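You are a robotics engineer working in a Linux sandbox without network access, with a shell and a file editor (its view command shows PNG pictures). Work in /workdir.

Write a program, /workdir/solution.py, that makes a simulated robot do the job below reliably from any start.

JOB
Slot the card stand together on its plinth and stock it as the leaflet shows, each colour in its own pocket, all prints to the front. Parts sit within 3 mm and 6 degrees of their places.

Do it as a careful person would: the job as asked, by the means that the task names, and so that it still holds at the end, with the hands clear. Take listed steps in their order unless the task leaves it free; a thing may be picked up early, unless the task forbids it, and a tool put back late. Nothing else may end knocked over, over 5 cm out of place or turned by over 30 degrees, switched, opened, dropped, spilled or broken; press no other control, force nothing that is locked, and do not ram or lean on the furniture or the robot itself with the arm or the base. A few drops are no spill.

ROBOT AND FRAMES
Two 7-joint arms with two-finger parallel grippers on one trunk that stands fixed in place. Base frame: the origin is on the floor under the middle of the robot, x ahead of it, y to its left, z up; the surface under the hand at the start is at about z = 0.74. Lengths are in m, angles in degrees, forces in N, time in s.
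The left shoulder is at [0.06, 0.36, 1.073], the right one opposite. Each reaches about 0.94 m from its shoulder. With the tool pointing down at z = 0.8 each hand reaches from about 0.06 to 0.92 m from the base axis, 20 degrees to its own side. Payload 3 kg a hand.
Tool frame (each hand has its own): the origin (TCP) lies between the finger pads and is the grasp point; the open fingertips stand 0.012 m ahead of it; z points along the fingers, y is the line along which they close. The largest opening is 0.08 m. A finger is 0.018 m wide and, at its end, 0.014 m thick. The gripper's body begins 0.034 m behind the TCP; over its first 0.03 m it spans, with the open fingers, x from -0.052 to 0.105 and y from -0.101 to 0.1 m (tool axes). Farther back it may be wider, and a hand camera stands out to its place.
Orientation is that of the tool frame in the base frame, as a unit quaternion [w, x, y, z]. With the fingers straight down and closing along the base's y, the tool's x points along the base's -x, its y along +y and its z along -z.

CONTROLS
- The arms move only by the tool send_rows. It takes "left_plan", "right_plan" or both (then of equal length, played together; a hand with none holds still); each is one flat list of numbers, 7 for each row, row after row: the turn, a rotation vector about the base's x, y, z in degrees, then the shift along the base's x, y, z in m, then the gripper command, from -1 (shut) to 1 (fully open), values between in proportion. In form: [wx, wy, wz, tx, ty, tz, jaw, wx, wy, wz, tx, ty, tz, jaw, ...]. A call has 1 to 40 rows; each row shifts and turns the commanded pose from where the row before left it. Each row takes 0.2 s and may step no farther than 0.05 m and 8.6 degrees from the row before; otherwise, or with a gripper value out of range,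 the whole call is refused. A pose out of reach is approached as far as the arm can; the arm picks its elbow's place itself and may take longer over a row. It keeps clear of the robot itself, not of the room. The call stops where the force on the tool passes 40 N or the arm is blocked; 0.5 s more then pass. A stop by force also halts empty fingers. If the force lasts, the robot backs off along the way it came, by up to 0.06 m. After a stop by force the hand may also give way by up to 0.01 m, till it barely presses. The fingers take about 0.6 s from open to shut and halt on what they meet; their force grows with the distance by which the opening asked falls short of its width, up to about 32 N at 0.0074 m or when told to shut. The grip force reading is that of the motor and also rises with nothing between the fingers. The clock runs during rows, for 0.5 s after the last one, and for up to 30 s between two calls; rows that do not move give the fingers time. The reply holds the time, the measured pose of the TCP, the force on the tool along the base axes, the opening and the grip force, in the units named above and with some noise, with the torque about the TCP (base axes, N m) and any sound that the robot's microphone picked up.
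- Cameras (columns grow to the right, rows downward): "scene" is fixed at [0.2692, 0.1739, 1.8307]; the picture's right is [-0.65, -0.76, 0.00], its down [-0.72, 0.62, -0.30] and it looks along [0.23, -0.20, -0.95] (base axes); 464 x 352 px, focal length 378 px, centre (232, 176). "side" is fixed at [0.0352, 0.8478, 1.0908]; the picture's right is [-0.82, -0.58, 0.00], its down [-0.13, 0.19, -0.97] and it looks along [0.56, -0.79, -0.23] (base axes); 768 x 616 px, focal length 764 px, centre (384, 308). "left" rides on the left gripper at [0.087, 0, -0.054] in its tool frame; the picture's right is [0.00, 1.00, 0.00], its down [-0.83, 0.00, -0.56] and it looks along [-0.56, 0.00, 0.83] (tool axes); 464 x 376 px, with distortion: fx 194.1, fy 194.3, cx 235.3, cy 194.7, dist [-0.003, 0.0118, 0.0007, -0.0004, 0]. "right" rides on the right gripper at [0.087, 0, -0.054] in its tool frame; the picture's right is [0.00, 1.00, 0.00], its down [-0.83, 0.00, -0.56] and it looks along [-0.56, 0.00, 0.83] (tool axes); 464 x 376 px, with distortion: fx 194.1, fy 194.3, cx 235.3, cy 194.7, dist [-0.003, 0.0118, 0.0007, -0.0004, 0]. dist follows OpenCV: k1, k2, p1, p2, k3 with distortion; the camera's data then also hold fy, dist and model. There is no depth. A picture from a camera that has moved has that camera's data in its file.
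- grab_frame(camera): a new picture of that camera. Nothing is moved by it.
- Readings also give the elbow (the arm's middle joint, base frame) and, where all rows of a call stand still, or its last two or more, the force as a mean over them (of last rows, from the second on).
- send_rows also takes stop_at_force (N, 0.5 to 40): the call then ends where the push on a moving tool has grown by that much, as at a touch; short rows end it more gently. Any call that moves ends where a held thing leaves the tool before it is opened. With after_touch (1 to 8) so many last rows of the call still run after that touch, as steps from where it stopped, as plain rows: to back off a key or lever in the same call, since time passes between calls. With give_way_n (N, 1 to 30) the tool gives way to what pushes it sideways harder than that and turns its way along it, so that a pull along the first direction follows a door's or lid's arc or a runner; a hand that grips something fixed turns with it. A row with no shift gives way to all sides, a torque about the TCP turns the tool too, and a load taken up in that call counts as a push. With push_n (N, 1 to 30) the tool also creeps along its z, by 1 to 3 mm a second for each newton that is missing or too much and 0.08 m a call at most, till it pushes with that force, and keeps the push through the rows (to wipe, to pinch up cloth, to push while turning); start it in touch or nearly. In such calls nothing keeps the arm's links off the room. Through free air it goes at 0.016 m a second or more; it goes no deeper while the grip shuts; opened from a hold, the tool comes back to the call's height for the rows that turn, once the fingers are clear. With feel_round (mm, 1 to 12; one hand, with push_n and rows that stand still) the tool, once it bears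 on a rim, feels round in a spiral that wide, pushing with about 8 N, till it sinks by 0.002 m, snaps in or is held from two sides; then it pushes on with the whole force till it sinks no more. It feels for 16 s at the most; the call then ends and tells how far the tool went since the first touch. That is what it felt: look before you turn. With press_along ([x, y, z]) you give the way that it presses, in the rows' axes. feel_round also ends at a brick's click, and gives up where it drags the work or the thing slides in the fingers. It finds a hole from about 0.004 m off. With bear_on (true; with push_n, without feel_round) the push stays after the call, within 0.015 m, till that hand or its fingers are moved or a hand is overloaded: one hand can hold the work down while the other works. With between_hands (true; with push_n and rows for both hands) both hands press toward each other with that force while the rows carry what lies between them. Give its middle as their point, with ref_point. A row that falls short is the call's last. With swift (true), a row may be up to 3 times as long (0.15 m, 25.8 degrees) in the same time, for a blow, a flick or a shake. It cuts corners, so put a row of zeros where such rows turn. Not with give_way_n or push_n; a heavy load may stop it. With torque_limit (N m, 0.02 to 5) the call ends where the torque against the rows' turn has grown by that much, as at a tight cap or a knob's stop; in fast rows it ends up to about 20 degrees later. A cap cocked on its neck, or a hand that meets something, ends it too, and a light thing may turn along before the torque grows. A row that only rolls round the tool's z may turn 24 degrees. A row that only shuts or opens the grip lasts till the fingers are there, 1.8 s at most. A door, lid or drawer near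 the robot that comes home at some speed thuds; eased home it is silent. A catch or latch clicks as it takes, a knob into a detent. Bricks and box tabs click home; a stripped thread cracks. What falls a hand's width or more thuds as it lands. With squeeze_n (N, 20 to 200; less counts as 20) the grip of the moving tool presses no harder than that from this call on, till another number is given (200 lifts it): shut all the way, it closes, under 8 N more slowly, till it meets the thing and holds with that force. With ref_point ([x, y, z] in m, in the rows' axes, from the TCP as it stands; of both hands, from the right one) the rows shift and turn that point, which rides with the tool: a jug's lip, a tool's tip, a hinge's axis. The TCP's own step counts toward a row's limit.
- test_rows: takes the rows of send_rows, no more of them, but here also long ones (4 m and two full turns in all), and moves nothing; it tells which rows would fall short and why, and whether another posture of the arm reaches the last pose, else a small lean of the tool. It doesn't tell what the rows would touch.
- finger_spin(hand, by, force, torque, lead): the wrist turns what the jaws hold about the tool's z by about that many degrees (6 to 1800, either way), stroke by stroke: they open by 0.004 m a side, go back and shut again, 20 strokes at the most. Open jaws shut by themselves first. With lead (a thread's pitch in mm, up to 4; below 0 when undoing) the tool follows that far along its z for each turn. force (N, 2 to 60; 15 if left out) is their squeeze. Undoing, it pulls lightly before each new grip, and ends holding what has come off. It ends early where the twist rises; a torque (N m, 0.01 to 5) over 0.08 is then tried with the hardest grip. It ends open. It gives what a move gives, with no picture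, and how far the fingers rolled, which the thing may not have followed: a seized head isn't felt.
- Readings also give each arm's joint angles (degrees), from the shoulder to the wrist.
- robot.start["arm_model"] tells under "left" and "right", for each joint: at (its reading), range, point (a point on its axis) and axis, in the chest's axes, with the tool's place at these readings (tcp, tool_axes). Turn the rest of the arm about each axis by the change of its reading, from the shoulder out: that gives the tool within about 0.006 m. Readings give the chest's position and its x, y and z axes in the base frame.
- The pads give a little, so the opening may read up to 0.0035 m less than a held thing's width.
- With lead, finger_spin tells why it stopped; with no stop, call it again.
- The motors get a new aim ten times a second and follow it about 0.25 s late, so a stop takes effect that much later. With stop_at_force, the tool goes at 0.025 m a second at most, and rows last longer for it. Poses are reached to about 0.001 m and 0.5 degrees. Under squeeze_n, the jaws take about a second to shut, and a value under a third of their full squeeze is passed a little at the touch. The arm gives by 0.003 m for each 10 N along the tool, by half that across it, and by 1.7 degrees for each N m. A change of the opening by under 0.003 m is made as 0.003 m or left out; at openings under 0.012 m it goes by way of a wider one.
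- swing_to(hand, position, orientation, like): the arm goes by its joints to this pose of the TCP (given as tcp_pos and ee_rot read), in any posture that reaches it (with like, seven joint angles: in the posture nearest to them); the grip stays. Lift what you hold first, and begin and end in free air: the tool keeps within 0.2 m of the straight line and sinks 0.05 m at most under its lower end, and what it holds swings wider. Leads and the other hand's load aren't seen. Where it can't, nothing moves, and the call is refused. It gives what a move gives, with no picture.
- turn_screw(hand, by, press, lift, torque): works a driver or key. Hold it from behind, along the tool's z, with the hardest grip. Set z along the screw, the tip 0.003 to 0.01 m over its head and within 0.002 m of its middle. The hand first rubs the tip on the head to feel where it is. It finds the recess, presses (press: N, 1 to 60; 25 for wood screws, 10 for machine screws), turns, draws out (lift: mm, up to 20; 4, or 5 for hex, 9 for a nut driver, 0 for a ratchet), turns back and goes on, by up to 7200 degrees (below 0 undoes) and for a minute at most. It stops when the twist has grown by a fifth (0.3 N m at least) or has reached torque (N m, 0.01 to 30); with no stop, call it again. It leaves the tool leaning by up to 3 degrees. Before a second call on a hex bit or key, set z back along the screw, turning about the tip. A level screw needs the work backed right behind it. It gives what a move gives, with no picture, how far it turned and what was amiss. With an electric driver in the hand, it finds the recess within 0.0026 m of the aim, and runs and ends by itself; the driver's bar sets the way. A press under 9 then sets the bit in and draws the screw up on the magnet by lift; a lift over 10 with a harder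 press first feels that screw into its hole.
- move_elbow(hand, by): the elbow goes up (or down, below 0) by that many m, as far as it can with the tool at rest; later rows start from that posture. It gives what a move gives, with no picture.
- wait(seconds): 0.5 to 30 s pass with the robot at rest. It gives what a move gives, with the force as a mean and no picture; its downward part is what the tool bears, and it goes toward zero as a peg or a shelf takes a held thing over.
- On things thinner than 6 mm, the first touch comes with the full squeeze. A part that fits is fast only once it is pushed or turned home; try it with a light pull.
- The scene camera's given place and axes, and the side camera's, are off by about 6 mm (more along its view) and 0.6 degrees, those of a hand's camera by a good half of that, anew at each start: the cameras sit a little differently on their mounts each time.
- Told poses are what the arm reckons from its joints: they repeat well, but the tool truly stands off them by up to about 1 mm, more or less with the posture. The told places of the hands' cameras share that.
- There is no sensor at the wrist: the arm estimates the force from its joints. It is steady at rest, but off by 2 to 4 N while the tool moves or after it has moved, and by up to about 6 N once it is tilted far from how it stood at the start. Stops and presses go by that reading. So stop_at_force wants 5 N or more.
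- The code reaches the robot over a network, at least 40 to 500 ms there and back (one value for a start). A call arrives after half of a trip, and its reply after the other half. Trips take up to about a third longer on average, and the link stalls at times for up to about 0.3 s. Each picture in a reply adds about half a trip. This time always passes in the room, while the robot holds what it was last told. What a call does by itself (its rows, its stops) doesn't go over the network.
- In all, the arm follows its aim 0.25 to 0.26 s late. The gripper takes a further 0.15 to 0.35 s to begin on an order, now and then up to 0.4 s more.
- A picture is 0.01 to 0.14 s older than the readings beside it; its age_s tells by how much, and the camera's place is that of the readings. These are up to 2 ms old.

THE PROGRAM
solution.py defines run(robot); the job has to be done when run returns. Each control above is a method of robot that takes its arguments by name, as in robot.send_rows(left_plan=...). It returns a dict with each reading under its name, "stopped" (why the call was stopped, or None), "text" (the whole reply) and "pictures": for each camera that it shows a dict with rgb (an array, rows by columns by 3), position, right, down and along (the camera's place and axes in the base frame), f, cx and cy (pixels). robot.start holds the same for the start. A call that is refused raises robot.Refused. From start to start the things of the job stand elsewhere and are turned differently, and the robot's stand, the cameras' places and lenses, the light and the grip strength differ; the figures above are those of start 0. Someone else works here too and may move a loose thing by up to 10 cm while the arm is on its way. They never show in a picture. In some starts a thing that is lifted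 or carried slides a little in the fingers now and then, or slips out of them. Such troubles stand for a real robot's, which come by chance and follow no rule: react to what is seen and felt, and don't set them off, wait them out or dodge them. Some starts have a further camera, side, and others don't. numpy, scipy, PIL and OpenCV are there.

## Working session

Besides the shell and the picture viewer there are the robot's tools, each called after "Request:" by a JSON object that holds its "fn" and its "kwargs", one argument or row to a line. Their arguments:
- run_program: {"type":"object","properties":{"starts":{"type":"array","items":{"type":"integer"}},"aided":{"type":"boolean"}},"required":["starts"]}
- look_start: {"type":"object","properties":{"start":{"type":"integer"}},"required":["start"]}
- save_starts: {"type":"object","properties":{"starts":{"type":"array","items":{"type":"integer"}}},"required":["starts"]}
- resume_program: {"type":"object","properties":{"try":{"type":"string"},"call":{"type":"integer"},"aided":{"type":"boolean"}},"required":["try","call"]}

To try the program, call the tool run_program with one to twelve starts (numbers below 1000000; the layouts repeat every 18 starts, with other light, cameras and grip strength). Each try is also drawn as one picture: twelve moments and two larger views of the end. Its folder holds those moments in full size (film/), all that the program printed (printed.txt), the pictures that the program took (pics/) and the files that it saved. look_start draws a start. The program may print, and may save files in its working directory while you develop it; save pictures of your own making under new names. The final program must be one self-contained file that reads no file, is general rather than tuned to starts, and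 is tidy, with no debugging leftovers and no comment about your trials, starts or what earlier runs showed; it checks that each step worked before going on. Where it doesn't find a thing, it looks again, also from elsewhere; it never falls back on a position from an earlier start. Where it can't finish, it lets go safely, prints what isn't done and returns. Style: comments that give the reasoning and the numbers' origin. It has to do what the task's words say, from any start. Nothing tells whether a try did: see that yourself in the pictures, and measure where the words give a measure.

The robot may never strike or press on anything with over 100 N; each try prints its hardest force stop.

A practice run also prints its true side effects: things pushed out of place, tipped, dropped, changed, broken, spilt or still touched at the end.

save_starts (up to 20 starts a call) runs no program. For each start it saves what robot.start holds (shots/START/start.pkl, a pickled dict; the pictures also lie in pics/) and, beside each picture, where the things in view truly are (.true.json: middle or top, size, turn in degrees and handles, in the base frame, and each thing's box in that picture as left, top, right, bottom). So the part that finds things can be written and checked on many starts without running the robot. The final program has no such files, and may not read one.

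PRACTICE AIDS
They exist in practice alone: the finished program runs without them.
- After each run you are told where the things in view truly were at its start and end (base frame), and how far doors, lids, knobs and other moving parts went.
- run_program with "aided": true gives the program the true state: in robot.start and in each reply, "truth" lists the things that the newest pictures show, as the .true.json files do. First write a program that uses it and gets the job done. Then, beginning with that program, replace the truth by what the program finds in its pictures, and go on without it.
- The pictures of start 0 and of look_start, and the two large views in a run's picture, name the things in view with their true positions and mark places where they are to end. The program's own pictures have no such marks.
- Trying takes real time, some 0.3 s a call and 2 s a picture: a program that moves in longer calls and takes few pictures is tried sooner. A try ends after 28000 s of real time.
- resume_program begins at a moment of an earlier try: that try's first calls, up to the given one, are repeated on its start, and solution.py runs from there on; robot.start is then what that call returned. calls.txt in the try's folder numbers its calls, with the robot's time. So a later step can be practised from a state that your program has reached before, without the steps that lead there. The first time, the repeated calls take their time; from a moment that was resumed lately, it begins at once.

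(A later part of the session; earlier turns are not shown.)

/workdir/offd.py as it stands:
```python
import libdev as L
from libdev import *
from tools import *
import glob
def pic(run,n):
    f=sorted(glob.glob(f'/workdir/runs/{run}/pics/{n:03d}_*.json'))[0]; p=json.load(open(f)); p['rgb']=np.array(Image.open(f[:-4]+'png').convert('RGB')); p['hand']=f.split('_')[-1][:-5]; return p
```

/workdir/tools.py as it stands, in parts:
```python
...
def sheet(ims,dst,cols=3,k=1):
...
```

Request:
{"fn": "run_program", "kwargs": {
  "starts": [18,19,21,23,24,25,26,27,28,30]
}}

```text
start 18: the program ran to its end; ended at 1694 s after 898 calls; force stops 0; side effects: none; picture: runs/018_start18/film.png
truly, at the start (base frame, m): card stand plinth middle [0.516, -0.044, 0.748], turned -94.0 degrees; price sign middle [0.38, 0.315, 0.77], turned -72.0 degrees; low cross board middle [0.423, 0.329, 0.777], turned -72.0 degrees; cross board middle [0.466, 0.342, 0.792], turned -72.0 degrees; cross board middle [0.509, 0.356, 0.792], turned -72.0 degrees; tall cross board middle [0.552, 0.37, 0.797], turned -72.0 degrees; stepped cheek middle [0.595, 0.384, 0.802], turned -72.0 degrees; stepped cheek middle [0.637, 0.398, 0.802], turned -72.0 degrees; pocket shelf middle [0.3, -0.325, 0.773], turned -87.0 degrees; pocket shelf middle [0.404, -0.31, 0.778], turned -90.0 degrees; pocket shelf middle [0.463, -0.31, 0.778], turned -90.0 degrees; note card pack middle [0.578, -0.366, 0.798], turned -90.0 degrees; note card pack middle [0.632, -0.24, 0.798], turned 72.0 degrees; note card pack middle [0.522, -0.366, 0.798], turned -90.0 degrees; note card pack middle [0.7, -0.311, 0.79], turned -121.0 degrees; note card pack middle [0.578, -0.254, 0.798], turned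 -90.0 degrees
truly, at the end (base frame, m): card stand plinth middle [0.522, -0.045, 0.748], turned -94.0 degrees; price sign middle [0.448, -0.04, 0.767], turned -94.0 degrees; low cross board middle [0.479, -0.042, 0.787], turned -94.0 degrees; cross board middle [0.515, -0.045, 0.802], turned -94.0 degrees; cross board middle [0.551, -0.047, 0.832], turned -94.0 degrees; tall cross board middle [0.587, -0.05, 0.867], turned -94.0 degrees; stepped cheek middle [0.528, -0.116, 0.799], turned -4.0 degrees; stepped cheek middle [0.538, 0.024, 0.799], turned -4.0 degrees; pocket shelf middle [0.3, -0.325, 0.773], turned -87.0 degrees; pocket shelf middle [0.568, -0.048, 0.872], turned 86.0 degrees; pocket shelf middle [0.533, -0.045, 0.842], turned -94.0 degrees; note card pack middle [0.498, -0.072, 0.808], turned -94.0 degrees; note card pack middle [0.632, -0.24, 0.798], turned 72.0 degrees; note card pack middle [0.522, -0.366, 0.798], turned -90.0 degrees; note card pack middle [0.7, -0.311, 0.79], turned -121.0 degrees; note card pack middle [0.578, -0.254, 0.798], turned -90.0 degrees
NOT shelf 3 there is no free way for the left hand
NOT pink pack there is no way to grasp the pink pack
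NOT yellow pack the fingers met something at the pink pack
NOT red pack the fingers met something at the pink pack
NOT blue pack the fingers met something at the pink pack
NOT purple pack the fingers met something at the pink pack
NOT green pack there is no way to grasp the pink pack

start 19: the program ran to its end; ended at 1709 s after 794 calls; force stops 0; side effects: none; picture: runs/018_start19/film.png
truly, at the start (base frame, m): card stand plinth middle [0.528, -0.066, 0.748], turned -90.0 degrees; price sign middle [0.383, 0.251, 0.77], turned -96.0 degrees; low cross board middle [0.428, 0.246, 0.777], turned -96.0 degrees; cross board middle [0.473, 0.241, 0.792], turned -96.0 degrees; cross board middle [0.518, 0.236, 0.792], turned -96.0 degrees; tall cross board middle [0.562, 0.231, 0.797], turned -96.0 degrees; stepped cheek middle [0.607, 0.226, 0.802], turned -96.0 degrees; stepped cheek middle [0.652, 0.221, 0.802], turned -96.0 degrees; pocket shelf middle [0.345, -0.36, 0.778], turned -90.0 degrees; pocket shelf middle [0.404, -0.36, 0.778], turned -90.0 degrees; pocket shelf middle [0.463, -0.36, 0.778], turned -90.0 degrees; note card pack middle [0.624, -0.543, 0.752], turned -2.0 degrees; note card pack middle [0.701, -0.405, 0.79], turned 46.0 degrees; note card pack middle [0.525, -0.472, 0.798], turned 75.0 degrees; note card pack middle [0.791, -0.304, 0.79], turned 0.0 degrees; note card pack middle [0.578, -0.304, 0.798], turned -90.0 degrees
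truly, at the end (base frame, m): card stand plinth middle [0.527, -0.066, 0.748], turned -90.0 degrees; price sign middle [0.453, -0.065, 0.767], turned -90.0 degrees; low cross board middle [0.484, -0.066, 0.787], turned -91.0 degrees; cross board middle [0.469, 0.226, 0.792], turned -96.0 degrees; cross board middle [0.556, -0.066, 0.832], turned -90.0 degrees; tall cross board middle [0.592, -0.067, 0.867], turned -90.0 degrees; stepped cheek middle [0.538, -0.136, 0.799], turned 0.0 degrees; stepped cheek middle [0.539, 0.004, 0.799], turned 0.0 degrees; pocket shelf middle [0.538, -0.066, 0.842], turned 89.0 degrees; pocket shelf middle [0.574, -0.066, 0.872], turned 90.0 degrees; pocket shelf middle [0.503, -0.066, 0.812], turned -90.0 degrees; note card pack middle [0.503, -0.021, 0.837], turned 89.0 degrees; note card pack middle [0.502, -0.111, 0.837], turned -90.0 degrees; note card pack middle [0.537, -0.021, 0.867], turned -91.0 degrees; note card pack middle [0.538, -0.111, 0.867], turned -91.0 degrees; note card pack middle [0.575, -0.025, 0.897], turned -91.0 degrees
NOT board 2 the board 2 is not to be found

start 21: the program ran to its end; ended at 1870 s after 1212 calls; force stops 0; side effects: none; picture: runs/018_start21/film.png
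truly, at the start (base frame, m): card stand plinth middle [0.464, -0.015, 0.748], turned -95.0 degrees; price sign middle [0.314, 0.242, 0.77], turned -82.0 degrees; low cross board middle [0.359, 0.248, 0.777], turned -82.0 degrees; cross board middle [0.403, 0.255, 0.792], turned -82.0 degrees; cross board middle [0.448, 0.262, 0.792], turned -82.0 degrees; tall cross board middle [0.492, 0.268, 0.797], turned -82.0 degrees; stepped cheek middle [0.537, 0.275, 0.802], turned -82.0 degrees; stepped cheek middle [0.581, 0.282, 0.802], turned -82.0 degrees; pocket shelf middle [0.295, -0.31, 0.778], turned -90.0 degrees; pocket shelf middle [0.354, -0.31, 0.778], turned -90.0 degrees; pocket shelf middle [0.413, -0.31, 0.778], turned -90.0 degrees; note card pack middle [0.537, -0.418, 0.798], turned 167.0 degrees; note card pack middle [0.533, -0.144, 0.766], turned 51.0 degrees; note card pack middle [0.472, -0.366, 0.798], turned -90.0 degrees; note card pack middle [0.654, -0.356, 0.79], turned -17.0 degrees; note card pack middle [0.528, -0.254, 0.798], turned -90.0 degrees
truly, at the end (base frame, m): card stand plinth middle [0.45, -0.015, 0.748], turned -99.0 degrees; price sign middle [0.298, -0.238, 0.75], turned 121.0 degrees; low cross board middle [0.408, -0.009, 0.787], turned -99.0 degrees; cross board middle [0.443, -0.014, 0.802], turned -99.0 degrees; cross board middle [0.479, -0.02, 0.832], turned -99.0 degrees; tall cross board middle [0.514, -0.026, 0.867], turned -99.0 degrees; stepped cheek middle [0.45, -0.086, 0.799], turned -9.0 degrees; stepped cheek middle [0.472, 0.052, 0.799], turned -9.0 degrees; pocket shelf middle [0.461, -0.016, 0.842], turned 81.0 degrees; pocket shelf middle [0.496, -0.021, 0.872], turned 81.0 degrees; pocket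 shelf middle [0.426, -0.013, 0.812], turned -100.0 degrees; note card pack middle [0.537, -0.418, 0.798], turned 167.0 degrees; note card pack middle [0.302, 0.061, 0.752], turned -118.0 degrees; note card pack middle [0.472, -0.366, 0.798], turned -90.0 degrees; note card pack middle [0.654, -0.356, 0.79], turned -17.0 degrees; note card pack middle [0.528, -0.254, 0.798], turned -90.0 degrees
EXC LinAlgError('0-dimensional array given. Array must be at least two-dimensional')

start 23: the program ran to its end; ended at 959 s after 578 calls; force stops 0; side effects: stand board3 is still touched; picture: runs/018_start23/film.png
truly, at the start (base frame, m): card stand plinth middle [0.457, -0.013, 0.748], turned -92.0 degrees; price sign middle [0.316, 0.361, 0.77], turned -100.0 degrees; low cross board middle [0.36, 0.353, 0.777], turned -100.0 degrees; cross board middle [0.404, 0.346, 0.792], turned -100.0 degrees; cross board middle [0.449, 0.338, 0.792], turned -100.0 degrees; tall cross board middle [0.493, 0.33, 0.797], turned -100.0 degrees; stepped cheek middle [0.537, 0.322, 0.802], turned -100.0 degrees; stepped cheek middle [0.582, 0.314, 0.802], turned -100.0 degrees; pocket shelf middle [0.295, -0.26, 0.778], turned -90.0 degrees; pocket shelf middle [0.354, -0.26, 0.778], turned -90.0 degrees; pocket shelf middle [0.413, -0.26, 0.778], turned -90.0 degrees; note card pack middle [0.543, -0.445, 0.752], turned -151.0 degrees; note card pack middle [0.568, -0.195, 0.798], turned 90.0 degrees; note card pack middle [0.395, -0.415, 0.79], turned 42.0 degrees; note card pack middle [0.652, -0.329, 0.79], turned 127.0 degrees; note card pack middle [0.528, -0.204, 0.798], turned -90.0 degrees
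truly, at the end (base frame, m): card stand plinth middle [0.458, -0.013, 0.748], turned -91.0 degrees; price sign middle [0.316, 0.361, 0.77], turned -100.0 degrees; low cross board middle [0.416, -0.012, 0.787], turned -91.0 degrees; cross board middle [0.452, -0.013, 0.802], turned 89.0 degrees; cross board middle [0.488, -0.014, 0.832], turned 89.0 degrees; tall cross board middle [0.23, 0.724, 1.061], turned -115.0 degrees; stepped cheek middle [0.468, -0.084, 0.799], turned -1.0 degrees; stepped cheek middle [0.471, 0.056, 0.799], turned -1.0 degrees; pocket shelf middle [0.295, -0.26, 0.778], turned -90.0 degrees; pocket shelf middle [0.354, -0.26, 0.778], turned -90.0 degrees; pocket shelf middle [0.413, -0.26, 0.778], turned -90.0 degrees; note card pack middle [0.543, -0.445, 0.752], turned -151.0 degrees; note card pack middle [0.568, -0.195, 0.798], turned 90.0 degrees; note card pack middle [0.395, -0.415, 0.79], turned 42.0 degrees; note card pack middle [0.652, -0.329, 0.79], turned 127.0 degrees; note card pack middle [0.528, -0.204, 0.798], turned -90.0 degrees
NOT board 4 the board 4 does not go in

start 24: the program ran to its end; ended at 322 s after 197 calls; force stops 0; side effects: stand board0 is still touched; picture: runs/018_start24/film.png
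truly, at the start (base frame, m): card stand plinth middle [0.571, 0.018, 0.748], turned -87.0 degrees; price sign middle [0.414, 0.271, 0.77], turned -74.0 degrees; low cross board middle [0.457, 0.283, 0.777], turned -74.0 degrees; cross board middle [0.5, 0.296, 0.792], turned -74.0 degrees; cross board middle [0.544, 0.308, 0.792], turned -74.0 degrees; tall cross board middle [0.587, 0.321, 0.797], turned -74.0 degrees; stepped cheek middle [0.63, 0.333, 0.802], turned -74.0 degrees; stepped cheek middle [0.673, 0.346, 0.802], turned -74.0 degrees; pocket shelf middle [0.395, -0.26, 0.778], turned -90.0 degrees; pocket shelf middle [0.454, -0.26, 0.778], turned -90.0 degrees; pocket shelf middle [0.513, -0.26, 0.778], turned -90.0 degrees; note card pack middle [0.746, -0.39, 0.79], turned 136.0 degrees; note card pack middle [0.766, -0.283, 0.79], turned 149.0 degrees; note card pack middle [0.572, -0.316, 0.798], turned -90.0 degrees; note card pack middle [0.724, -0.161, 0.796], turned -163.0 degrees; note card pack middle [0.628, -0.204, 0.798], turned -90.0 degrees
truly, at the end (base frame, m): card stand plinth middle [0.57, 0.019, 0.748], turned -87.0 degrees; price sign middle [0.414, 0.271, 0.77], turned -74.0 degrees; low cross board middle [0.29, 0.685, 1.069], turned 55.0 degrees; cross board middle [0.5, 0.296, 0.792], turned -74.0 degrees; cross board middle [0.543, 0.308, 0.792], turned -74.0 degrees; tall cross board middle [0.587, 0.321, 0.797], turned -74.0 degrees; stepped cheek middle [0.579, -0.047, 0.805], turned 3.0 degrees; stepped cheek middle [0.204, 0.66, 1.064], turned 145.0 degrees; pocket shelf middle [0.395, -0.26, 0.778], turned -90.0 degrees; pocket shelf middle [0.454, -0.26, 0.778], turned -90.0 degrees; pocket shelf middle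 [0.513, -0.26, 0.778], turned -90.0 degrees; note card pack middle [0.746, -0.39, 0.79], turned 136.0 degrees; note card pack middle [0.766, -0.283, 0.79], turned 149.0 degrees; note card pack middle [0.572, -0.316, 0.798], turned -90.0 degrees; note card pack middle [0.724, -0.161, 0.796], turned -163.0 degrees; note card pack middle [0.628, -0.204, 0.798], turned -90.0 degrees
NOT board 1 the stand is not as it was

start 25: the program ran to its end; ended at 1435 s after 860 calls; force stops 0; side effects: none; picture: runs/018_start25/film.png
truly, at the start (base frame, m): card stand plinth middle [0.458, -0.002, 0.748], turned -102.0 degrees; price sign middle [0.315, 0.293, 0.77], turned -76.0 degrees; low cross board middle [0.358, 0.304, 0.777], turned -76.0 degrees; cross board middle [0.402, 0.314, 0.792], turned -76.0 degrees; cross board middle [0.446, 0.325, 0.792], turned -76.0 degrees; tall cross board middle [0.489, 0.336, 0.797], turned -76.0 degrees; stepped cheek middle [0.533, 0.347, 0.802], turned -76.0 degrees; stepped cheek middle [0.577, 0.357, 0.802], turned -76.0 degrees; pocket shelf middle [0.295, -0.31, 0.778], turned -90.0 degrees; pocket shelf middle [0.354, -0.31, 0.778], turned -90.0 degrees; pocket shelf middle [0.413, -0.31, 0.778], turned -90.0 degrees; note card pack middle [0.539, -0.397, 0.798], turned 96.0 degrees; note card pack middle [0.587, -0.335, 0.798], turned -81.0 degrees; note card pack middle [0.472, -0.366, 0.798], turned -90.0 degrees; note card pack middle [0.738, -0.367, 0.79], turned 32.0 degrees; note card pack middle [0.528, -0.254, 0.798], turned -90.0 degrees
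truly, at the end (base frame, m): card stand plinth middle [0.462, -0.004, 0.748], turned -102.0 degrees; price sign middle [0.39, 0.012, 0.767], turned -102.0 degrees; low cross board middle [0.42, 0.005, 0.787], turned -102.0 degrees; cross board middle [0.456, -0.002, 0.802], turned -102.0 degrees; cross board middle [0.49, -0.01, 0.832], turned -102.0 degrees; tall cross board middle [0.525, -0.017, 0.867], turned -102.0 degrees; stepped cheek middle [0.458, -0.074, 0.799], turned -12.0 degrees; stepped cheek middle [0.488, 0.062, 0.799], turned -12.0 degrees; pocket shelf middle [0.473, -0.007, 0.842], turned 77.0 degrees; pocket shelf middle [0.508, -0.013, 0.872], turned 78.0 degrees; pocket shelf middle [0.438, 0.001, 0.812], turned -102.0 degrees; note card pack middle [0.448, 0.047, 0.837], turned -102.0 degrees; note card pack middle [0.428, -0.043, 0.837], turned -103.0 degrees; note card pack middle [0.482, 0.035, 0.867], turned -102.0 degrees; note card pack middle [0.463, -0.051, 0.867], turned -103.0 degrees; note card pack middle [0.518, 0.029, 0.897], turned -103.0 degrees

start 26: the program ran to its end; ended at 2108 s after 1114 calls; force stops 0; side effects: none; picture: runs/018_start26/film.png
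truly, at the start (base frame, m): card stand plinth middle [0.457, 0.035, 0.748], turned -95.0 degrees; price sign middle [0.324, 0.374, 0.77], turned -91.0 degrees; low cross board middle [0.369, 0.373, 0.777], turned -91.0 degrees; cross board middle [0.414, 0.372, 0.792], turned -91.0 degrees; cross board middle [0.459, 0.371, 0.792], turned -91.0 degrees; tall cross board middle [0.504, 0.369, 0.797], turned -91.0 degrees; stepped cheek middle [0.549, 0.368, 0.802], turned -91.0 degrees; stepped cheek middle [0.594, 0.367, 0.802], turned -91.0 degrees; pocket shelf middle [0.288, -0.308, 0.778], turned -89.0 degrees; pocket shelf middle [0.354, -0.26, 0.778], turned -90.0 degrees; pocket shelf middle [0.417, -0.24, 0.778], turned -79.0 degrees; note card pack middle [0.547, -0.447, 0.79], turned -71.0 degrees; note card pack middle [0.67, -0.212, 0.752], turned 98.0 degrees; note card pack middle [0.472, -0.316, 0.798], turned -90.0 degrees; note card pack middle [0.551, -0.111, 0.79], turned 180.0 degrees; note card pack middle [0.528, -0.204, 0.798], turned -90.0 degrees
truly, at the end (base frame, m): card stand plinth middle [0.459, 0.034, 0.748], turned -95.0 degrees; price sign middle [0.324, 0.374, 0.77], turned -91.0 degrees; low cross board middle [0.417, 0.037, 0.787], turned -95.0 degrees; cross board middle [0.453, 0.034, 0.802], turned -95.0 degrees; cross board middle [0.489, 0.031, 0.832], turned -95.0 degrees; tall cross board middle [0.525, 0.028, 0.867], turned -95.0 degrees; stepped cheek middle [0.465, -0.037, 0.799], turned -5.0 degrees; stepped cheek middle [0.477, 0.103, 0.799], turned -5.0 degrees; pocket shelf middle [0.288, -0.308, 0.778], turned -89.0 degrees; pocket shelf middle [0.506, 0.031, 0.872], turned 85.0 degrees; pocket shelf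 middle [0.471, 0.034, 0.842], turned -95.0 degrees; note card pack middle [0.435, 0.006, 0.808], turned -95.0 degrees; note card pack middle [0.67, -0.212, 0.752], turned 98.0 degrees; note card pack middle [0.472, -0.316, 0.798], turned -90.0 degrees; note card pack middle [0.551, -0.111, 0.79], turned 180.0 degrees; note card pack middle [0.528, -0.204, 0.798], turned -90.0 degrees
NOT shelf 3 there is no free way for the left hand
NOT price sign there is no free way for the right hand
NOT pink pack the fingers met something at the pink pack
NOT yellow pack the fingers met something at the pink pack
NOT blue pack the fingers met something at the pink pack
NOT red pack the fingers met something at the pink pack
NOT green pack the fingers met something at the pink pack
NOT purple pack the fingers met something at the pink pack

start 27: the program ran to its end; ended at 1409 s after 855 calls; force stops 0; side effects: none; picture: runs/018_start27/film.png
truly, at the start (base frame, m): card stand plinth middle [0.514, 0.102, 0.748], turned -87.0 degrees; price sign middle [0.358, 0.397, 0.77], turned -99.0 degrees; low cross board middle [0.403, 0.39, 0.777], turned -99.0 degrees; cross board middle [0.447, 0.383, 0.792], turned -99.0 degrees; cross board middle [0.492, 0.376, 0.792], turned -99.0 degrees; tall cross board middle [0.536, 0.369, 0.797], turned -99.0 degrees; stepped cheek middle [0.581, 0.362, 0.802], turned -99.0 degrees; stepped cheek middle [0.625, 0.356, 0.802], turned -99.0 degrees; pocket shelf middle [0.329, -0.284, 0.778], turned 105.0 degrees; pocket shelf middle [0.404, -0.26, 0.778], turned -90.0 degrees; pocket shelf middle [0.463, -0.26, 0.778], turned -90.0 degrees; note card pack middle [0.552, -0.443, 0.79], turned -148.0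 degrees; note card pack middle [0.642, -0.18, 0.798], turned 139.0 degrees; note card pack middle [0.522, -0.316, 0.798], turned -90.0 degrees; note card pack middle [0.653, -0.297, 0.798], turned 14.0 degrees; note card pack middle [0.578, -0.204, 0.798], turned -90.0 degrees
truly, at the end (base frame, m): card stand plinth middle [0.515, 0.101, 0.748], turned -87.0 degrees; price sign middle [0.44, 0.098, 0.767], turned -87.0 degrees; low cross board middle [0.472, 0.099, 0.787], turned -87.0 degrees; cross board middle [0.508, 0.101, 0.802], turned -87.0 degrees; cross board middle [0.544, 0.103, 0.832], turned -87.0 degrees; tall cross board middle [0.58, 0.104, 0.867], turned -87.0 degrees; stepped cheek middle [0.529, 0.032, 0.799], turned 3.0 degrees; stepped cheek middle [0.522, 0.172, 0.799], turned 3.0 degrees; pocket shelf middle [0.49, 0.1, 0.812], turned -87.0 degrees; pocket shelf middle [0.562, 0.104, 0.872], turned -87.0 degrees; pocket shelf middle [0.526, 0.1, 0.842], turned -87.0 degrees; note card pack middle [0.488, 0.145, 0.837], turned -88.0 degrees; note card pack middle [0.492, 0.056, 0.837], turned -88.0 degrees; note card pack middle [0.524, 0.143, 0.867], turned -88.0 degrees; note card pack middle [0.528, 0.058, 0.867], turned -87.0 degrees; note card pack middle [0.56, 0.147, 0.897], turned -88.0 degrees

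start 28: the program ran to its end; ended at 978 s after 602 calls; force stops 0; side effects: none; picture: runs/018_start28/film.png
truly, at the start (base frame, m): card stand plinth middle [0.508, 0.081, 0.748], turned -93.0 degrees; price sign middle [0.382, 0.449, 0.77], turned -100.0 degrees; low cross board middle [0.427, 0.441, 0.777], turned -100.0 degrees; cross board middle [0.471, 0.434, 0.792], turned -100.0 degrees; cross board middle [0.515, 0.426, 0.792], turned -100.0 degrees; tall cross board middle [0.56, 0.419, 0.797], turned -100.0 degrees; stepped cheek middle [0.604, 0.411, 0.802], turned -100.0 degrees; stepped cheek middle [0.648, 0.404, 0.802], turned -100.0 degrees; pocket shelf middle [0.319, -0.251, 0.777], turned -106.0 degrees; pocket shelf middle [0.404, -0.21, 0.778], turned -90.0 degrees; pocket shelf middle [0.463, -0.21, 0.778], turned -90.0 degrees; note card pack middle [0.579, -0.221, 0.798], turned -107.0 degrees; note card pack middle [0.619, -0.06, 0.79], turned 4.0 degrees; note card pack middle [0.522, -0.266, 0.798], turned -90.0 degrees; note card pack middle [0.704, -0.221, 0.756], turned 142.0 degrees; note card pack middle [0.592, -0.132, 0.798], turned -153.0 degrees
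truly, at the end (base frame, m): card stand plinth middle [0.508, 0.081, 0.748], turned -93.0 degrees; price sign middle [0.434, 0.084, 0.767], turned -93.0 degrees; low cross board middle [0.465, 0.083, 0.787], turned -93.0 degrees; cross board middle [0.501, 0.081, 0.802], turned -93.0 degrees; cross board middle [0.537, 0.079, 0.832], turned -93.0 degrees; tall cross board middle [0.573, 0.077, 0.867], turned -93.0 degrees; stepped cheek middle [0.515, 0.01, 0.799], turned -3.0 degrees; stepped cheek middle [0.523, 0.15, 0.799], turned -3.0 degrees; pocket shelf middle [0.484, 0.081, 0.812], turned 87.0 degrees; pocket shelf middle [0.556, 0.078, 0.872], turned -93.0 degrees; pocket shelf middle [0.519, 0.08, 0.842], turned -93.0 degrees; note card pack middle [0.485, 0.127, 0.837], turned -94.0 degrees; note card pack middle [0.481, 0.038, 0.837], turned -93.0 degrees; note card pack middle [0.521, 0.122, 0.867], turned -94.0 degrees; note card pack middle [0.516, 0.035, 0.867], turned -93.0 degrees; note card pack middle [0.557, 0.123, 0.897], turned -93.0 degrees

start 30: the program ran to its end; ended at 1179 s after 667 calls; force stops 0; side effects: none; picture: runs/018_start30/film.png
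truly, at the start (base frame, m): card stand plinth middle [0.57, -0.022, 0.748], turned -84.0 degrees; price sign middle [0.435, 0.31, 0.77], turned -100.0 degrees; low cross board middle [0.479, 0.302, 0.777], turned -100.0 degrees; cross board middle [0.523, 0.294, 0.792], turned -100.0 degrees; cross board middle [0.568, 0.286, 0.792], turned -100.0 degrees; tall cross board middle [0.612, 0.278, 0.797], turned -100.0 degrees; stepped cheek middle [0.656, 0.27, 0.802], turned -100.0 degrees; stepped cheek middle [0.7, 0.263, 0.802], turned -100.0 degrees; pocket shelf middle [0.395, -0.31, 0.778], turned -90.0 degrees; pocket shelf middle [0.454, -0.31, 0.778], turned -90.0 degrees; pocket shelf middle [0.513, -0.31, 0.778], turned -90.0 degrees; note card pack middle [0.669, -0.458, 0.79], turned -157.0 degrees; note card pack middle [0.739, -0.328, 0.79], turned -100.0 degrees; note card pack middle [0.558, -0.473, 0.79], turned -146.0 degrees; note card pack middle [0.648, -0.355, 0.798], turned -131.0 degrees; note card pack middle [0.615, -0.132, 0.764], turned 7.0 degrees
truly, at the end (base frame, m): card stand plinth middle [0.569, -0.021, 0.748], turned -84.0 degrees; price sign middle [0.496, -0.029, 0.767], turned -84.0 degrees; low cross board middle [0.527, -0.026, 0.787], turned -84.0 degrees; cross board middle [0.563, -0.022, 0.802], turned 96.0 degrees; cross board middle [0.599, -0.018, 0.832], turned -84.0 degrees; tall cross board middle [0.634, -0.014, 0.867], turned -84.0 degrees; stepped cheek middle [0.588, -0.09, 0.799], turned 6.0 degrees; stepped cheek middle [0.573, 0.05, 0.799], turned 6.0 degrees; pocket shelf middle [0.545, -0.024, 0.812], turned 96.0 degrees; pocket shelf middle [0.454, -0.31, 0.778], turned -90.0 degrees; pocket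 shelf middle [0.58, -0.021, 0.842], turned -84.0 degrees; note card pack middle [0.54, 0.019, 0.837], turned -84.0 degrees; note card pack middle [0.549, -0.069, 0.837], turned -84.0 degrees; note card pack middle [0.578, 0.022, 0.867], turned -85.0 degrees; note card pack middle [0.585, -0.065, 0.867], turned -84.0 degrees; note card pack middle [0.617, -0.033, 0.794], turned -176.0 degrees
NOT shelf 2 stopped in row 1 (right hand): the held thing left the tool
NOT green pack there is no way to grasp the green pack
NOT purple pack there is no way to grasp the green pack
```

```bash
cd /workdir
cat > tr.sh <<'E'
# tr.sh run : troubles, with the part at hand
for d in runs/$1*; do echo "== $d"; awk '/ADVANCE/{p=$3 $4} /TROUBLE|NOT |left the tool|SETDOWN/{s=$0; if(s~/left the tool/ && s!~/TROUBLE|NOT/) s=$1 " SLIP " $7 $8 $9 $10 $11; sub(/TROUBLE in /,"",s); k=s; sub(/^\[[0-9]*\] */,"",k); if(k!=l && s~/^\[/) print p, substr(s,1,'${2:-90}'); l=k}' $d/log.txt | head -${3:-9}; done
E
bash tr.sh 018
```

```text
== runs/018_start18
shelf3 [326] pick : there is no free way for the left hand
shelf3 [411] NOT shelf 3
pinkpack [474] measure : the pink pack is not as it should be
pinkpack [530] inspect : the pink pack does not show clearly
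pinkpack [544] next_move : there is no way to grasp the pink pack
pinkpack [544] NOT pink pack
yellowpack [557] pick : the fingers met something at the pink pack
yellowpack [640] NOT yellow pack
redpack [653] pick : the fingers met something at the pink pack
== runs/018_start19
board2 [150] SLIP [472.3242.955.9]F[-1.2,
board2 [150] insert : stopped (left hand): the held thing left the tool
board2 [214] search : the board 2 is not to be found
board2 [214] NOT board 2
yellowpack [419] SLIP [700.5-405.6995.7]F
yellowpack [419] insert : stopped in row 4 (right hand): the held thing left the tool
yellowpack [438]   SETDOWN yellow pack [ 0.46 -0.4   0.76] [0. 1. 0.]
yellowpack [458]   SETDOWN yellow pack [ 0.62 -0.42  0.8 ] [0. 0. 1.]
yellowpack [459] SLIP [432.7-392.6897.8]F
== runs/018_start21
cheek1 [66]   SETDOWN yellow pack [0.31 0.06 0.75] [ 0. -1.  0.]
board1 [218] insert : the board 1 does not go in
board4 [773] pick : the board 4 has been moved
board4 [835] insert : the board 4 does not go in
pricesign [1127]   SETDOWN price sign [ 0.32 -0.22  0.75] [0. 0. 1.]
pricesign [1144] pick : the price sign has been moved
pricesign [1212] search : the price sign is not to be found
== runs/018_start23
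cheek2 [97] insert : the cheek 2 met something above its place
board1 [150] inspect : the left camera cannot get a view
board4 [311] insert : the board 4 does not go in
board4 [573] NOT board 4
== runs/018_start24
cheek1 [67] measure : the stand is not as it was
board1 [192] NOT board 1
== runs/018_start25
shelf1 [364] SLIP [353.9-310.3835.8]F
shelf1 [364] pick : stopped in row 4 (right hand): the held thing left the tool
pricesign [487] pick : the price sign has been moved
pricesign [496]   SETDOWN price sign [0.59 0.17 0.74] [0. 0. 1.]
pinkpack [562] insert : the pink pack is the wrong way round
pinkpack [563]   SETDOWN pink pack [0.59 0.17 0.79] [0. 0. 1.]
pinkpack [590] SLIP [590.7165.968.7]F[1.2,
pinkpack [590] insert : stopped in row 3 (right hand): the held thing left the tool
bluepack [688] insert : the blue pack is the wrong way round
== runs/018_start26
shelf3 [355] pick : there is no free way for the left hand
shelf3 [550] NOT shelf 3
pricesign [565] pick : there is no free way for the right hand
pricesign [663] NOT price sign
pinkpack [690] measure : the pink pack is not as it should be
pinkpack [721] pick : the fingers met something at the pink pack
pinkpack [765] NOT pink pack
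yellowpack [775] pick : the fingers met something at the pink pack
yellowpack [830] NOT yellow pack
== runs/018_start27
board3 [229] insert : the board 3 does not go in
pricesign [385] pick : the price sign has been moved
pricesign [455] insert : the price sign does not go in
== runs/018_start28
redpack [492]   SETDOWN red pack [ 0.47 -0.3   0.8 ] [0. 0. 1.]
== runs/018_start30
cheek1 [66]   SETDOWN green pack [0.43 0.14 0.79] [0. 0. 1.]
board1 [142] SLIP [478.6302.5846.9]F[0.4,
board1 [142] pick : stopped in row 4 (left hand): the held thing left the tool
shelf2 [307] pick : the shelf 2 has slipped out
shelf2 [308] SLIP [453.8-310.837.1]F
shelf2 [308] recover : stopped in row 1 (right hand): the held thing left the tool
shelf2 [308] NOT shelf 2
pinkpack [447] insert : the pink pack is the wrong way round
pinkpack [466] insert : the pink pack met something above its place
```

```bash
cd /workdir && for s in 19 25 30; do echo == $s; grep -n -B4 -E "^\[[0-9]+\] +(send|swin).*left the tool" runs/018_start$s/log.txt | grep -E "send|swin" | cut -d- -f2- | sed -E 's/^[0-9]+://; s/F \[[^]]*\]//; s/stopped.*tool.*/SLIP/' | cut -c1-120; done; grep -E "^\[30[5-8]\]" runs/018_start30/log.txt | cut -c1-200 | head
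```

```text
== 19
[147]    send_ l 1 {'squeeze_n': 200} t 323.8 [472.6 242.  825.6]  gap 5.0 
[148]    send_ l 5  t 325.8 [472.  242.2 865.7]  gap 5.0 
[149]    send_ l 3  t 327.7 [472.3 242.2 956.4]  gap 5.0 
1.2, 0.4, -1.1] gap 0.0 SLIP
[416]    send_ r 9 {'stop_at_force': 9} t 871.9 [ 700.2 -405.1  839.6]  gap 41.9 
[417]    send_ r 1 {'squeeze_n': 20} t 874.0 [ 700.2 -404.9  839.8]  gap 23.2 
[418]    send_ r 5  t 876.0 [ 700.5 -405.   879.5]  gap 23.2 
405.6  995.7]  gap 0.0 SLIP
[456]    send_ r 9 {'stop_at_force': 9} t 981.0 [ 432.5 -392.1  768.7]  gap 79.9 
[457]    send_ r 1 {'squeeze_n': 20} t 982.5 [ 432.5 -392.1  768.9]  gap 74.5 
[458]    send_ r 5  t 984.5 [ 432.2 -392.9  809.2]  gap 74.5 
392.6  897.8]  gap 51.1 SLIP
[522]    send_ r 9 {'stop_at_force': 9} t 1124.1 [ 445.8 -415.8  847.2]  gap 41.9 
[523]    send_ r 1 {'squeeze_n': 20} t 1126.1 [ 445.7 -415.9  847. ]  gap 23.2 
[524]    send_ r 4  t 1128.0 [ 445.4 -415.9  887. ]  gap 23.2 
415.2  977.6]  gap 12.2 SLIP
== 25
[360]    send_ r 1  t 580.9 [ 364.  -310.7  850. ]  gap 22.7 
[361]    send_ r 1  t 581.8 [ 362.1 -310.6  835.4]  gap 22.7 
[362]    send_ r 9 {'stop_at_force': 9} t 584.2 [ 354.6 -310.3  796.7]  gap 22.7 
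[363]    send_ r 1 {'squeeze_n': 200} t 585.4 [ 354.5 -310.5  795.8]  gap 5.0 
310.3  835.8]  gap 0.0 SLIP
[587]    send_ r 9 {'stop_at_force': 9} t 977.3 [590.8 165.6 840.3]  gap 42.3 
[588]    send_ r 1 {'squeeze_n': 20} t 979.0 [590.6 165.3 840.3]  gap 23.0 
[589]    send_ r 5  t 980.6 [591.3 164.7 879.9]  gap 23.0 
0.4, 1.7] gap 9.5 SLIP
== 30
[138]    send_ l 1  t 260.7 [478.7 303.  862. ]  gap 23.1 
[139]    send_ l 1  t 261.6 [477.9 302.  847.2]  gap 23.1 
[140]    send_ l 8 {'stop_at_force': 9} t 263.9 [478.7 302.4 807.6]  gap 23.1 
[141]    send_ l 1 {'squeeze_n': 200} t 265.2 [478.6 302.4 807.7]  gap 4.2 
1.2, 0.9] gap 0.0 SLIP
[306]    send_ r 1 {'squeeze_n': 200} t 543.9 [ 454.1 -309.9  796.5]  gap 5.1 
[307]    send_ r 4  t 545.4 [ 453.5 -310.3  836.1]  gap 0.0 
310.   837.1]  gap 0.0 SLIP
[305]    send_ r 8 {'stop_at_force': 9} t 542.6 [ 454.3 -309.8  796.5] F [-1.9, 1.7, 1.6] gap 22.4 
[306]    send_ r 1 {'squeeze_n': 200} t 543.9 [ 454.1 -309.9  796.5] F [-2.1, 1.8, 2.0] gap 5.1 
[307]    send_ r 4  t 545.4 [ 453.5 -310.3  836.1] F [-1.4, 2.4, 0.6] gap 0.0 
[307] TROUBLE in pick : the shelf 2 has slipped out
[307] RECOVER
[308]    send_ r 4  t 546.0 [ 453.8 -310.   837.1] F [-2.4, 2.1, 0.6] gap 0.0 stopped in row 1 (right hand): the held thing left the tool; the commanded pose is now the measured one stopped in row 1 (
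[308] TROUBLE in recover : stopped in row 1 (right hand): the held thing left the tool
[308] Traceback (most recent call last):
[308] NOT shelf 2
[308] ADVANCE shelf 1
```

```bash
cd /workdir && cat vm.py; ls runs/018_start19/pics | sed -n '1,3p;100,104p'; grep -c . runs/018_start19/calls.txt; sed -n '148,154p' runs/018_start19/calls.txt | cut -c1-200; awk '/^\[150\]/,/^\[214\]/' runs/018_start19/log.txt | grep -vE "send_|swing" | cut -c1-150 | head -30
```

```text
# vm.py run call [k] : overlay of a measure snapshot, cropped round the part
from offd import *
import sys
f=glob.glob(f'runs/{sys.argv[1]}/s{int(sys.argv[2]):04d}_[mi]_*.pkl')[0]
J,V=unsnap(f); S=J.scene; t=next(t for t in S.things if tag(t)==f.split('_')[-1][:-4])
k=int(sys.argv[3]) if len(sys.argv)>3 else 3
ims=[]
for v in V:
    u=v.project(put(t.T,t.shape.corners)); a=np.clip(u.min(0)-30,0,v.size).astype(int)*k; b=np.clip(u.max(0)+30,0,v.size).astype(int)*k
    ims+=[ov(v,[t],k,S.known())[a[1]:b[1],a[0]:b[0]]]
sheet(ims,'v/a.png',len(ims)); print(Image.open('v/a.png').size)
000_left.json
000_left.png
000_right.json
163_left.png
164_right.json
164_right.png
170_left.json
170_left.png
782
148 325.8 s send_rows
149 327.7 s send_rows
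150 328.8 s swing_to
151 330.8 s send_rows
152 332.8 s swing_to
153 334.6 s send_rows
154 335.2 s grab_frame
[150] TROUBLE in insert : stopped (left hand): the held thing left the tool
[150] RECOVER
[151]   SEARCH board 2
[158]     fit 3 board 2:0.12/175 | board 2[ 1.47  0.94  0.64  1.4  -0.05 -0.08]
[158]     fit 3 board 2:0.37/123 | board 2[-3.45 -4.55  0.4  -0.99 -0.92 -0.38]
[158]     fit 3 board 2:0.08/97 | board 2[ 0.27 -0.11  0.05  0.13 -1.07 -0.41]
[158]    FIND board 2 False 
[186]     fit 12 board 2:0.02/305 | board 2[ 1.41  2.88 -0.97 -0.96  0.12 -0.86]
[186]     fit 12 board 2:0.03/363 | board 2[-0.44  1.53  3.97 -3.44  2.86 -2.46]
[186]     fit 12 board 2:0.15/352 | board 2[ 1.73 -0.74 -2.82  0.32 -2.6  -3.15]
[186]    FIND board 2 False 
[214]     fit 12 board 2:0.13/319 | board 2[ 0.85 -2.65 -0.07 -1.98 -1.08  0.99]
```

```bash
cd /workdir && cat tools.py | head -30; python - <<'E'
from offd import *
ims=[pic('018_start19',n)['rgb'] for n in (154,156,158)]
sheet(ims,'v/a.png',3)
E
```

```text
import pickle, json, numpy as np, cv2
from PIL import Image
def load(s): return pickle.load(open(f'/workdir/shots/{s}/start.pkl','rb'))
def truth(s,c='scene'): return json.load(open(f'/workdir/shots/{s}/pics/000_{c}.true.json'))['things']
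def crop(src,dst,box=None,k=3):
    im=Image.open(src) if isinstance(src,str) else Image.fromarray(src)
    if box: im=im.crop(box)
    im=im.resize((int(im.width*k),int(im.height*k)),Image.LANCZOS); im.save(dst)
def sheet(ims,dst,cols=3,k=1):
    ims=[np.array(Image.open(i).convert('RGB')) if isinstance(i,str) else i for i in ims]
    ims=[cv2.resize(i,None,fx=k,fy=k,interpolation=cv2.INTER_CUBIC if k>1 else cv2.INTER_AREA) if k!=1 else i for i in ims]
    h=max(i.shape[0] for i in ims); w=max(i.shape[1] for i in ims)
    rows=(len(ims)+cols-1)//cols
    o=np.zeros((rows*h,cols*w,3),np.uint8)
    for n,i in enumerate(ims):
        r,c=divmod(n,cols); o[r*h:r*h+i.shape[0],c*w:c*w+i.shape[1]]=i
    Image.fromarray(o).save(dst)Traceback (most recent call last):
  File "<stdin>", line 2, in <module>
  File "/workdir/offd.py", line 6, in pic
    f=sorted(glob.glob(f'/workdir/runs/{run}/pics/{n:03d}_*.json'))[0]; p=json.load(open(f)); p['rgb']=np.array(Image.open(f[:-4]+'png').convert('RGB')); p['hand']=f.split('_')[-1][:-5]; return p
      ~~~~~~~~~~~~~~~~~~~~~~~~~~~~~~~~~~~~~~~~~~~~~~~~~~~~~~~~~~~~~^^^
IndexError: list index out of range
```

View /workdir/v/a.png

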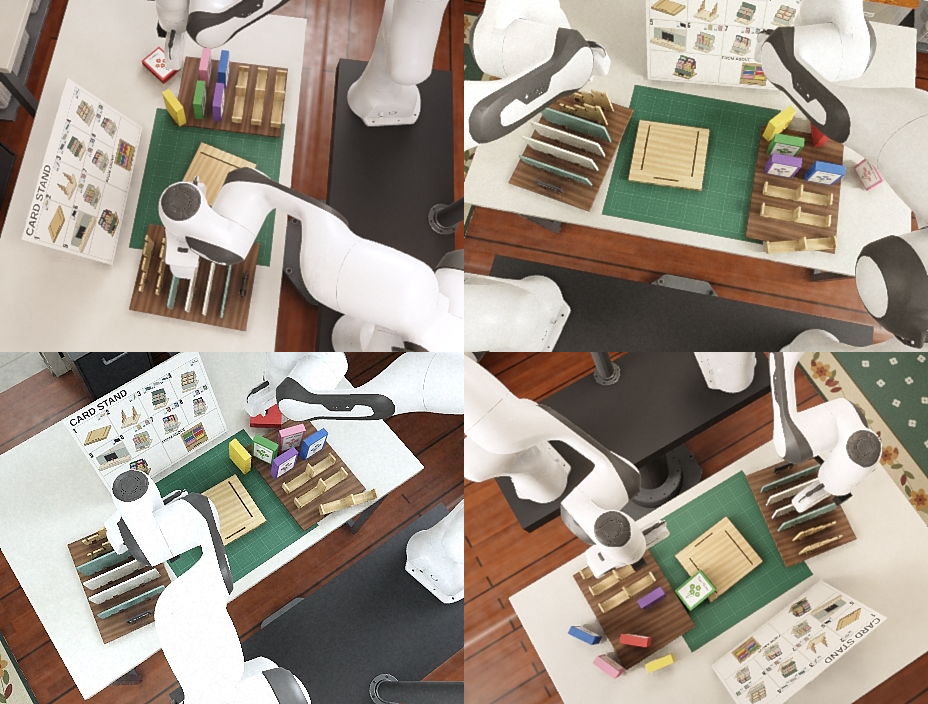

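```bash
cd /workdir && ls runs/018_start19/pics | grep png | tr '\n' ' ' | cut -c1-900; echo; ls runs/018_start19/*.pkl | wc -l; du -sh runs; df -h /workdir | tail -1
```

```text
000_left.png 000_right.png 000_scene.png 000_side.png 006_right.png 009_right.png 011_right.png 014_right.png 016_right.png 019_right.png 024_left.png 027_left.png 029_left.png 032_left.png 034_left.png 037_left.png 040_left.png 043_left.png 045_left.png 049_left.png 056_right.png 059_right.png 062_right.png 064_right.png 068_left.png 071_left.png 086_right.png 087_left.png 088_right.png 091_left.png 092_right.png 098_left.png 099_right.png 103_left.png 105_left.png 117_right.png 118_left.png 119_right.png 122_left.png 123_right.png 129_left.png 130_right.png 134_left.png 136_left.png 151_right.png 152_left.png 153_right.png 156_left.png 157_right.png 163_left.png 164_right.png 170_left.png 173_left.png 185_left.png 187_left.png 190_left.png 194_right.png 196_right.png 199_right.png 201_right.png 203_right.png 205_right.png 209_left.png 212_left.png 214_left.png 216_left.png 218_left.png

98
2.9G	runs
/dev/vda        252G  4.7G   77G   6% /
```

```bash
cd /workdir && rm -rf runs/00[3-9]_* runs/01[0-4]_* runs/017_* && python - <<'E'
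from offd import *
ims=[pic('018_start19',n)['rgb'] for n in (185,187,190)]
sheet(ims,'v/a.png',3)
E
```

```text
(no output)
```

View /workdir/v/a.png

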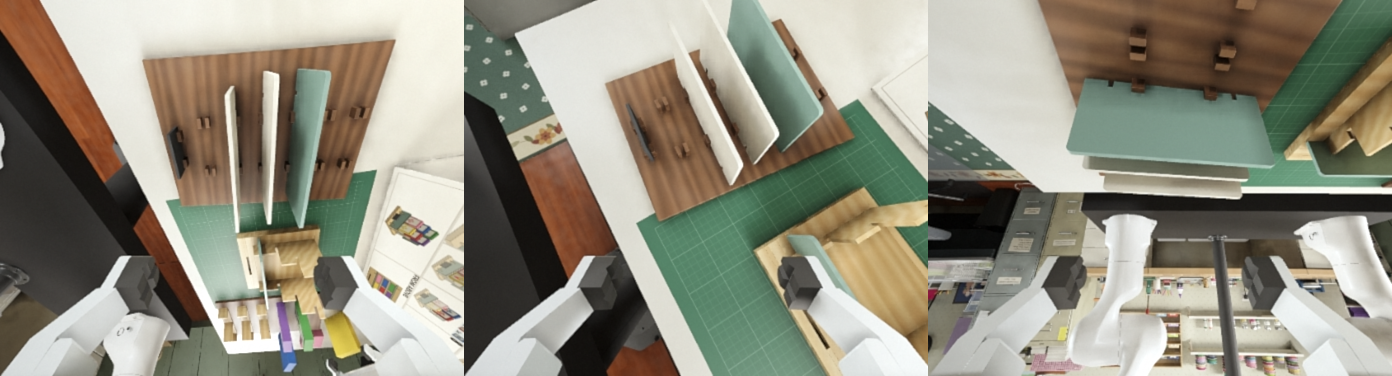

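```bash
cd /workdir && awk '/^\[5[5-9]\]/,/^\[100\]/' runs/018_start24/log.txt | sed -E 's/F \[[^]]*\]//; s/\| .*//' | cut -c1-170 | head -48; python vm.py 018_start24 $(ls runs/018_start24 | grep m_cheek1 | head -1 | cut -c2-5) 2
```

```text
[55]    send_ l 1  t 120.5 [640.3 298.2 875. ]  gap 15.0 
[56]    send_ l 8 {'stop_at_force': 9} t 122.8 [640.3 298.6 834.3]  gap 15.0 
[57]    send_ l 1 {'squeeze_n': 200} t 124.2 [640.3 298.6 834.4]  gap 5.1 
[58]    send_ l 4  t 125.7 [639.7 298.7 874.2]  gap 5.1 
[58]   heights (np.int64(18), np.int64(11))
[59]    swing r 0  t 128.6 [ 591.7 -512.8 1054. ]  gap 79.9 
[60]    swing r 0  t 131.3 [ 228.6 -722.4 1100. ]  gap 79.9 
[61]    send_ l 4  t 133.1 [ 640.1  298.7 1005.2]  gap 5.1 
[62]    swing l 0  t 136.5 [622.9 -50.7 900. ]  gap 5.1 
[63]    send_ l 1  t 137.7 [622.6 -49.7 874.9]  gap 5.1 
[64]    swing r 0  t 141.0 [ 554.8 -254.8  904.7]  gap 79.9 
[67]     fit 2 plinth:0.41/413 cheek 1:0.83/182 
[67]   FINDHAND
[67]     fit 2 cheek 1:0.81/172 
[67]     fit 2 cheek 1:0.70/189 
[67]     fit 2 cheek 1:0.66/156 
[67]     fit 2 cheek 1:0.74/179 
[67]     fit 2 cheek 1:0.71/161 
[67]     fit 2 cheek 1:0.81/172 
[67]     fit 2 cheek 1:0.64/155 
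[67]     fit 2 cheek 1:0.82/170 
[67]     fit 2 plinth:0.42/412 cheek 1:0.81/171 
[67] TROUBLE in measure : the stand is not as it was
[67] RECOVER
[67] ADVANCE cheek 1
[67]   heights (np.int64(18), np.int64(11))
[68]    swing l 0  t 145.4 [623.6 -47.1 874.1]  gap 5.1 
[69]    swing r 0  t 146.7 [ 555.2 -252.9  903.7]  gap 79.9 
[72]     fit 2 plinth:0.57/415 cheek 1:0.85/205 
[72]    REL cheek 1 [ 0.13  0.57 34.39 -0.11 -0.11  0.11] eye [274.16 -30.33 246.2 ]
[73]    send_ l 1  t 149.0 [621.8 -47.2 858. ]  gap 5.1 
[74]    send_ l 1 {'stop_at_force': 6} t 149.9 [621.2 -47.4 853.1]  gap 5.1 
[76]     fit 2 plinth:0.64/383 cheek 1:0.72/172 
[76]   FINDHAND
[76]     fit 2 cheek 1:0.71/172 
[76]     fit 2 cheek 1:0.52/188 
[76]     fit 2 cheek 1:0.65/153 
[76]     fit 2 cheek 1:0.55/185 
[76]     fit 2 cheek 1:0.68/161 
[76]     fit 2 cheek 1:0.65/165 
[76]     fit 2 cheek 1:0.65/163 
[76]     fit 2 cheek 1:0.70/170 
[76]     fit 2 plinth:0.67/382 cheek 1:0.69/172 
[76]    REL cheek 1 [ 0.19 -1.03 15.58  0.84  0.    0.25] eye [276.01 -30.02 248.2 ]
[77]    send_ l 2  t 153.9 [623.8 -47.5 849.6]  gap 5.1 
[78]    send_ l 9 {'stop_at_force': 6} t 156.2 [623.6 -48.2 841.6]  gap 5.1 stopped in row 8 (left hand): the force on the tool changed by as much as was asked; the comma
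[80]     fit 2 plinth:0.71/340 cheek 1:0.82/129 
[80]   FINDHAND
(716, 752)
```

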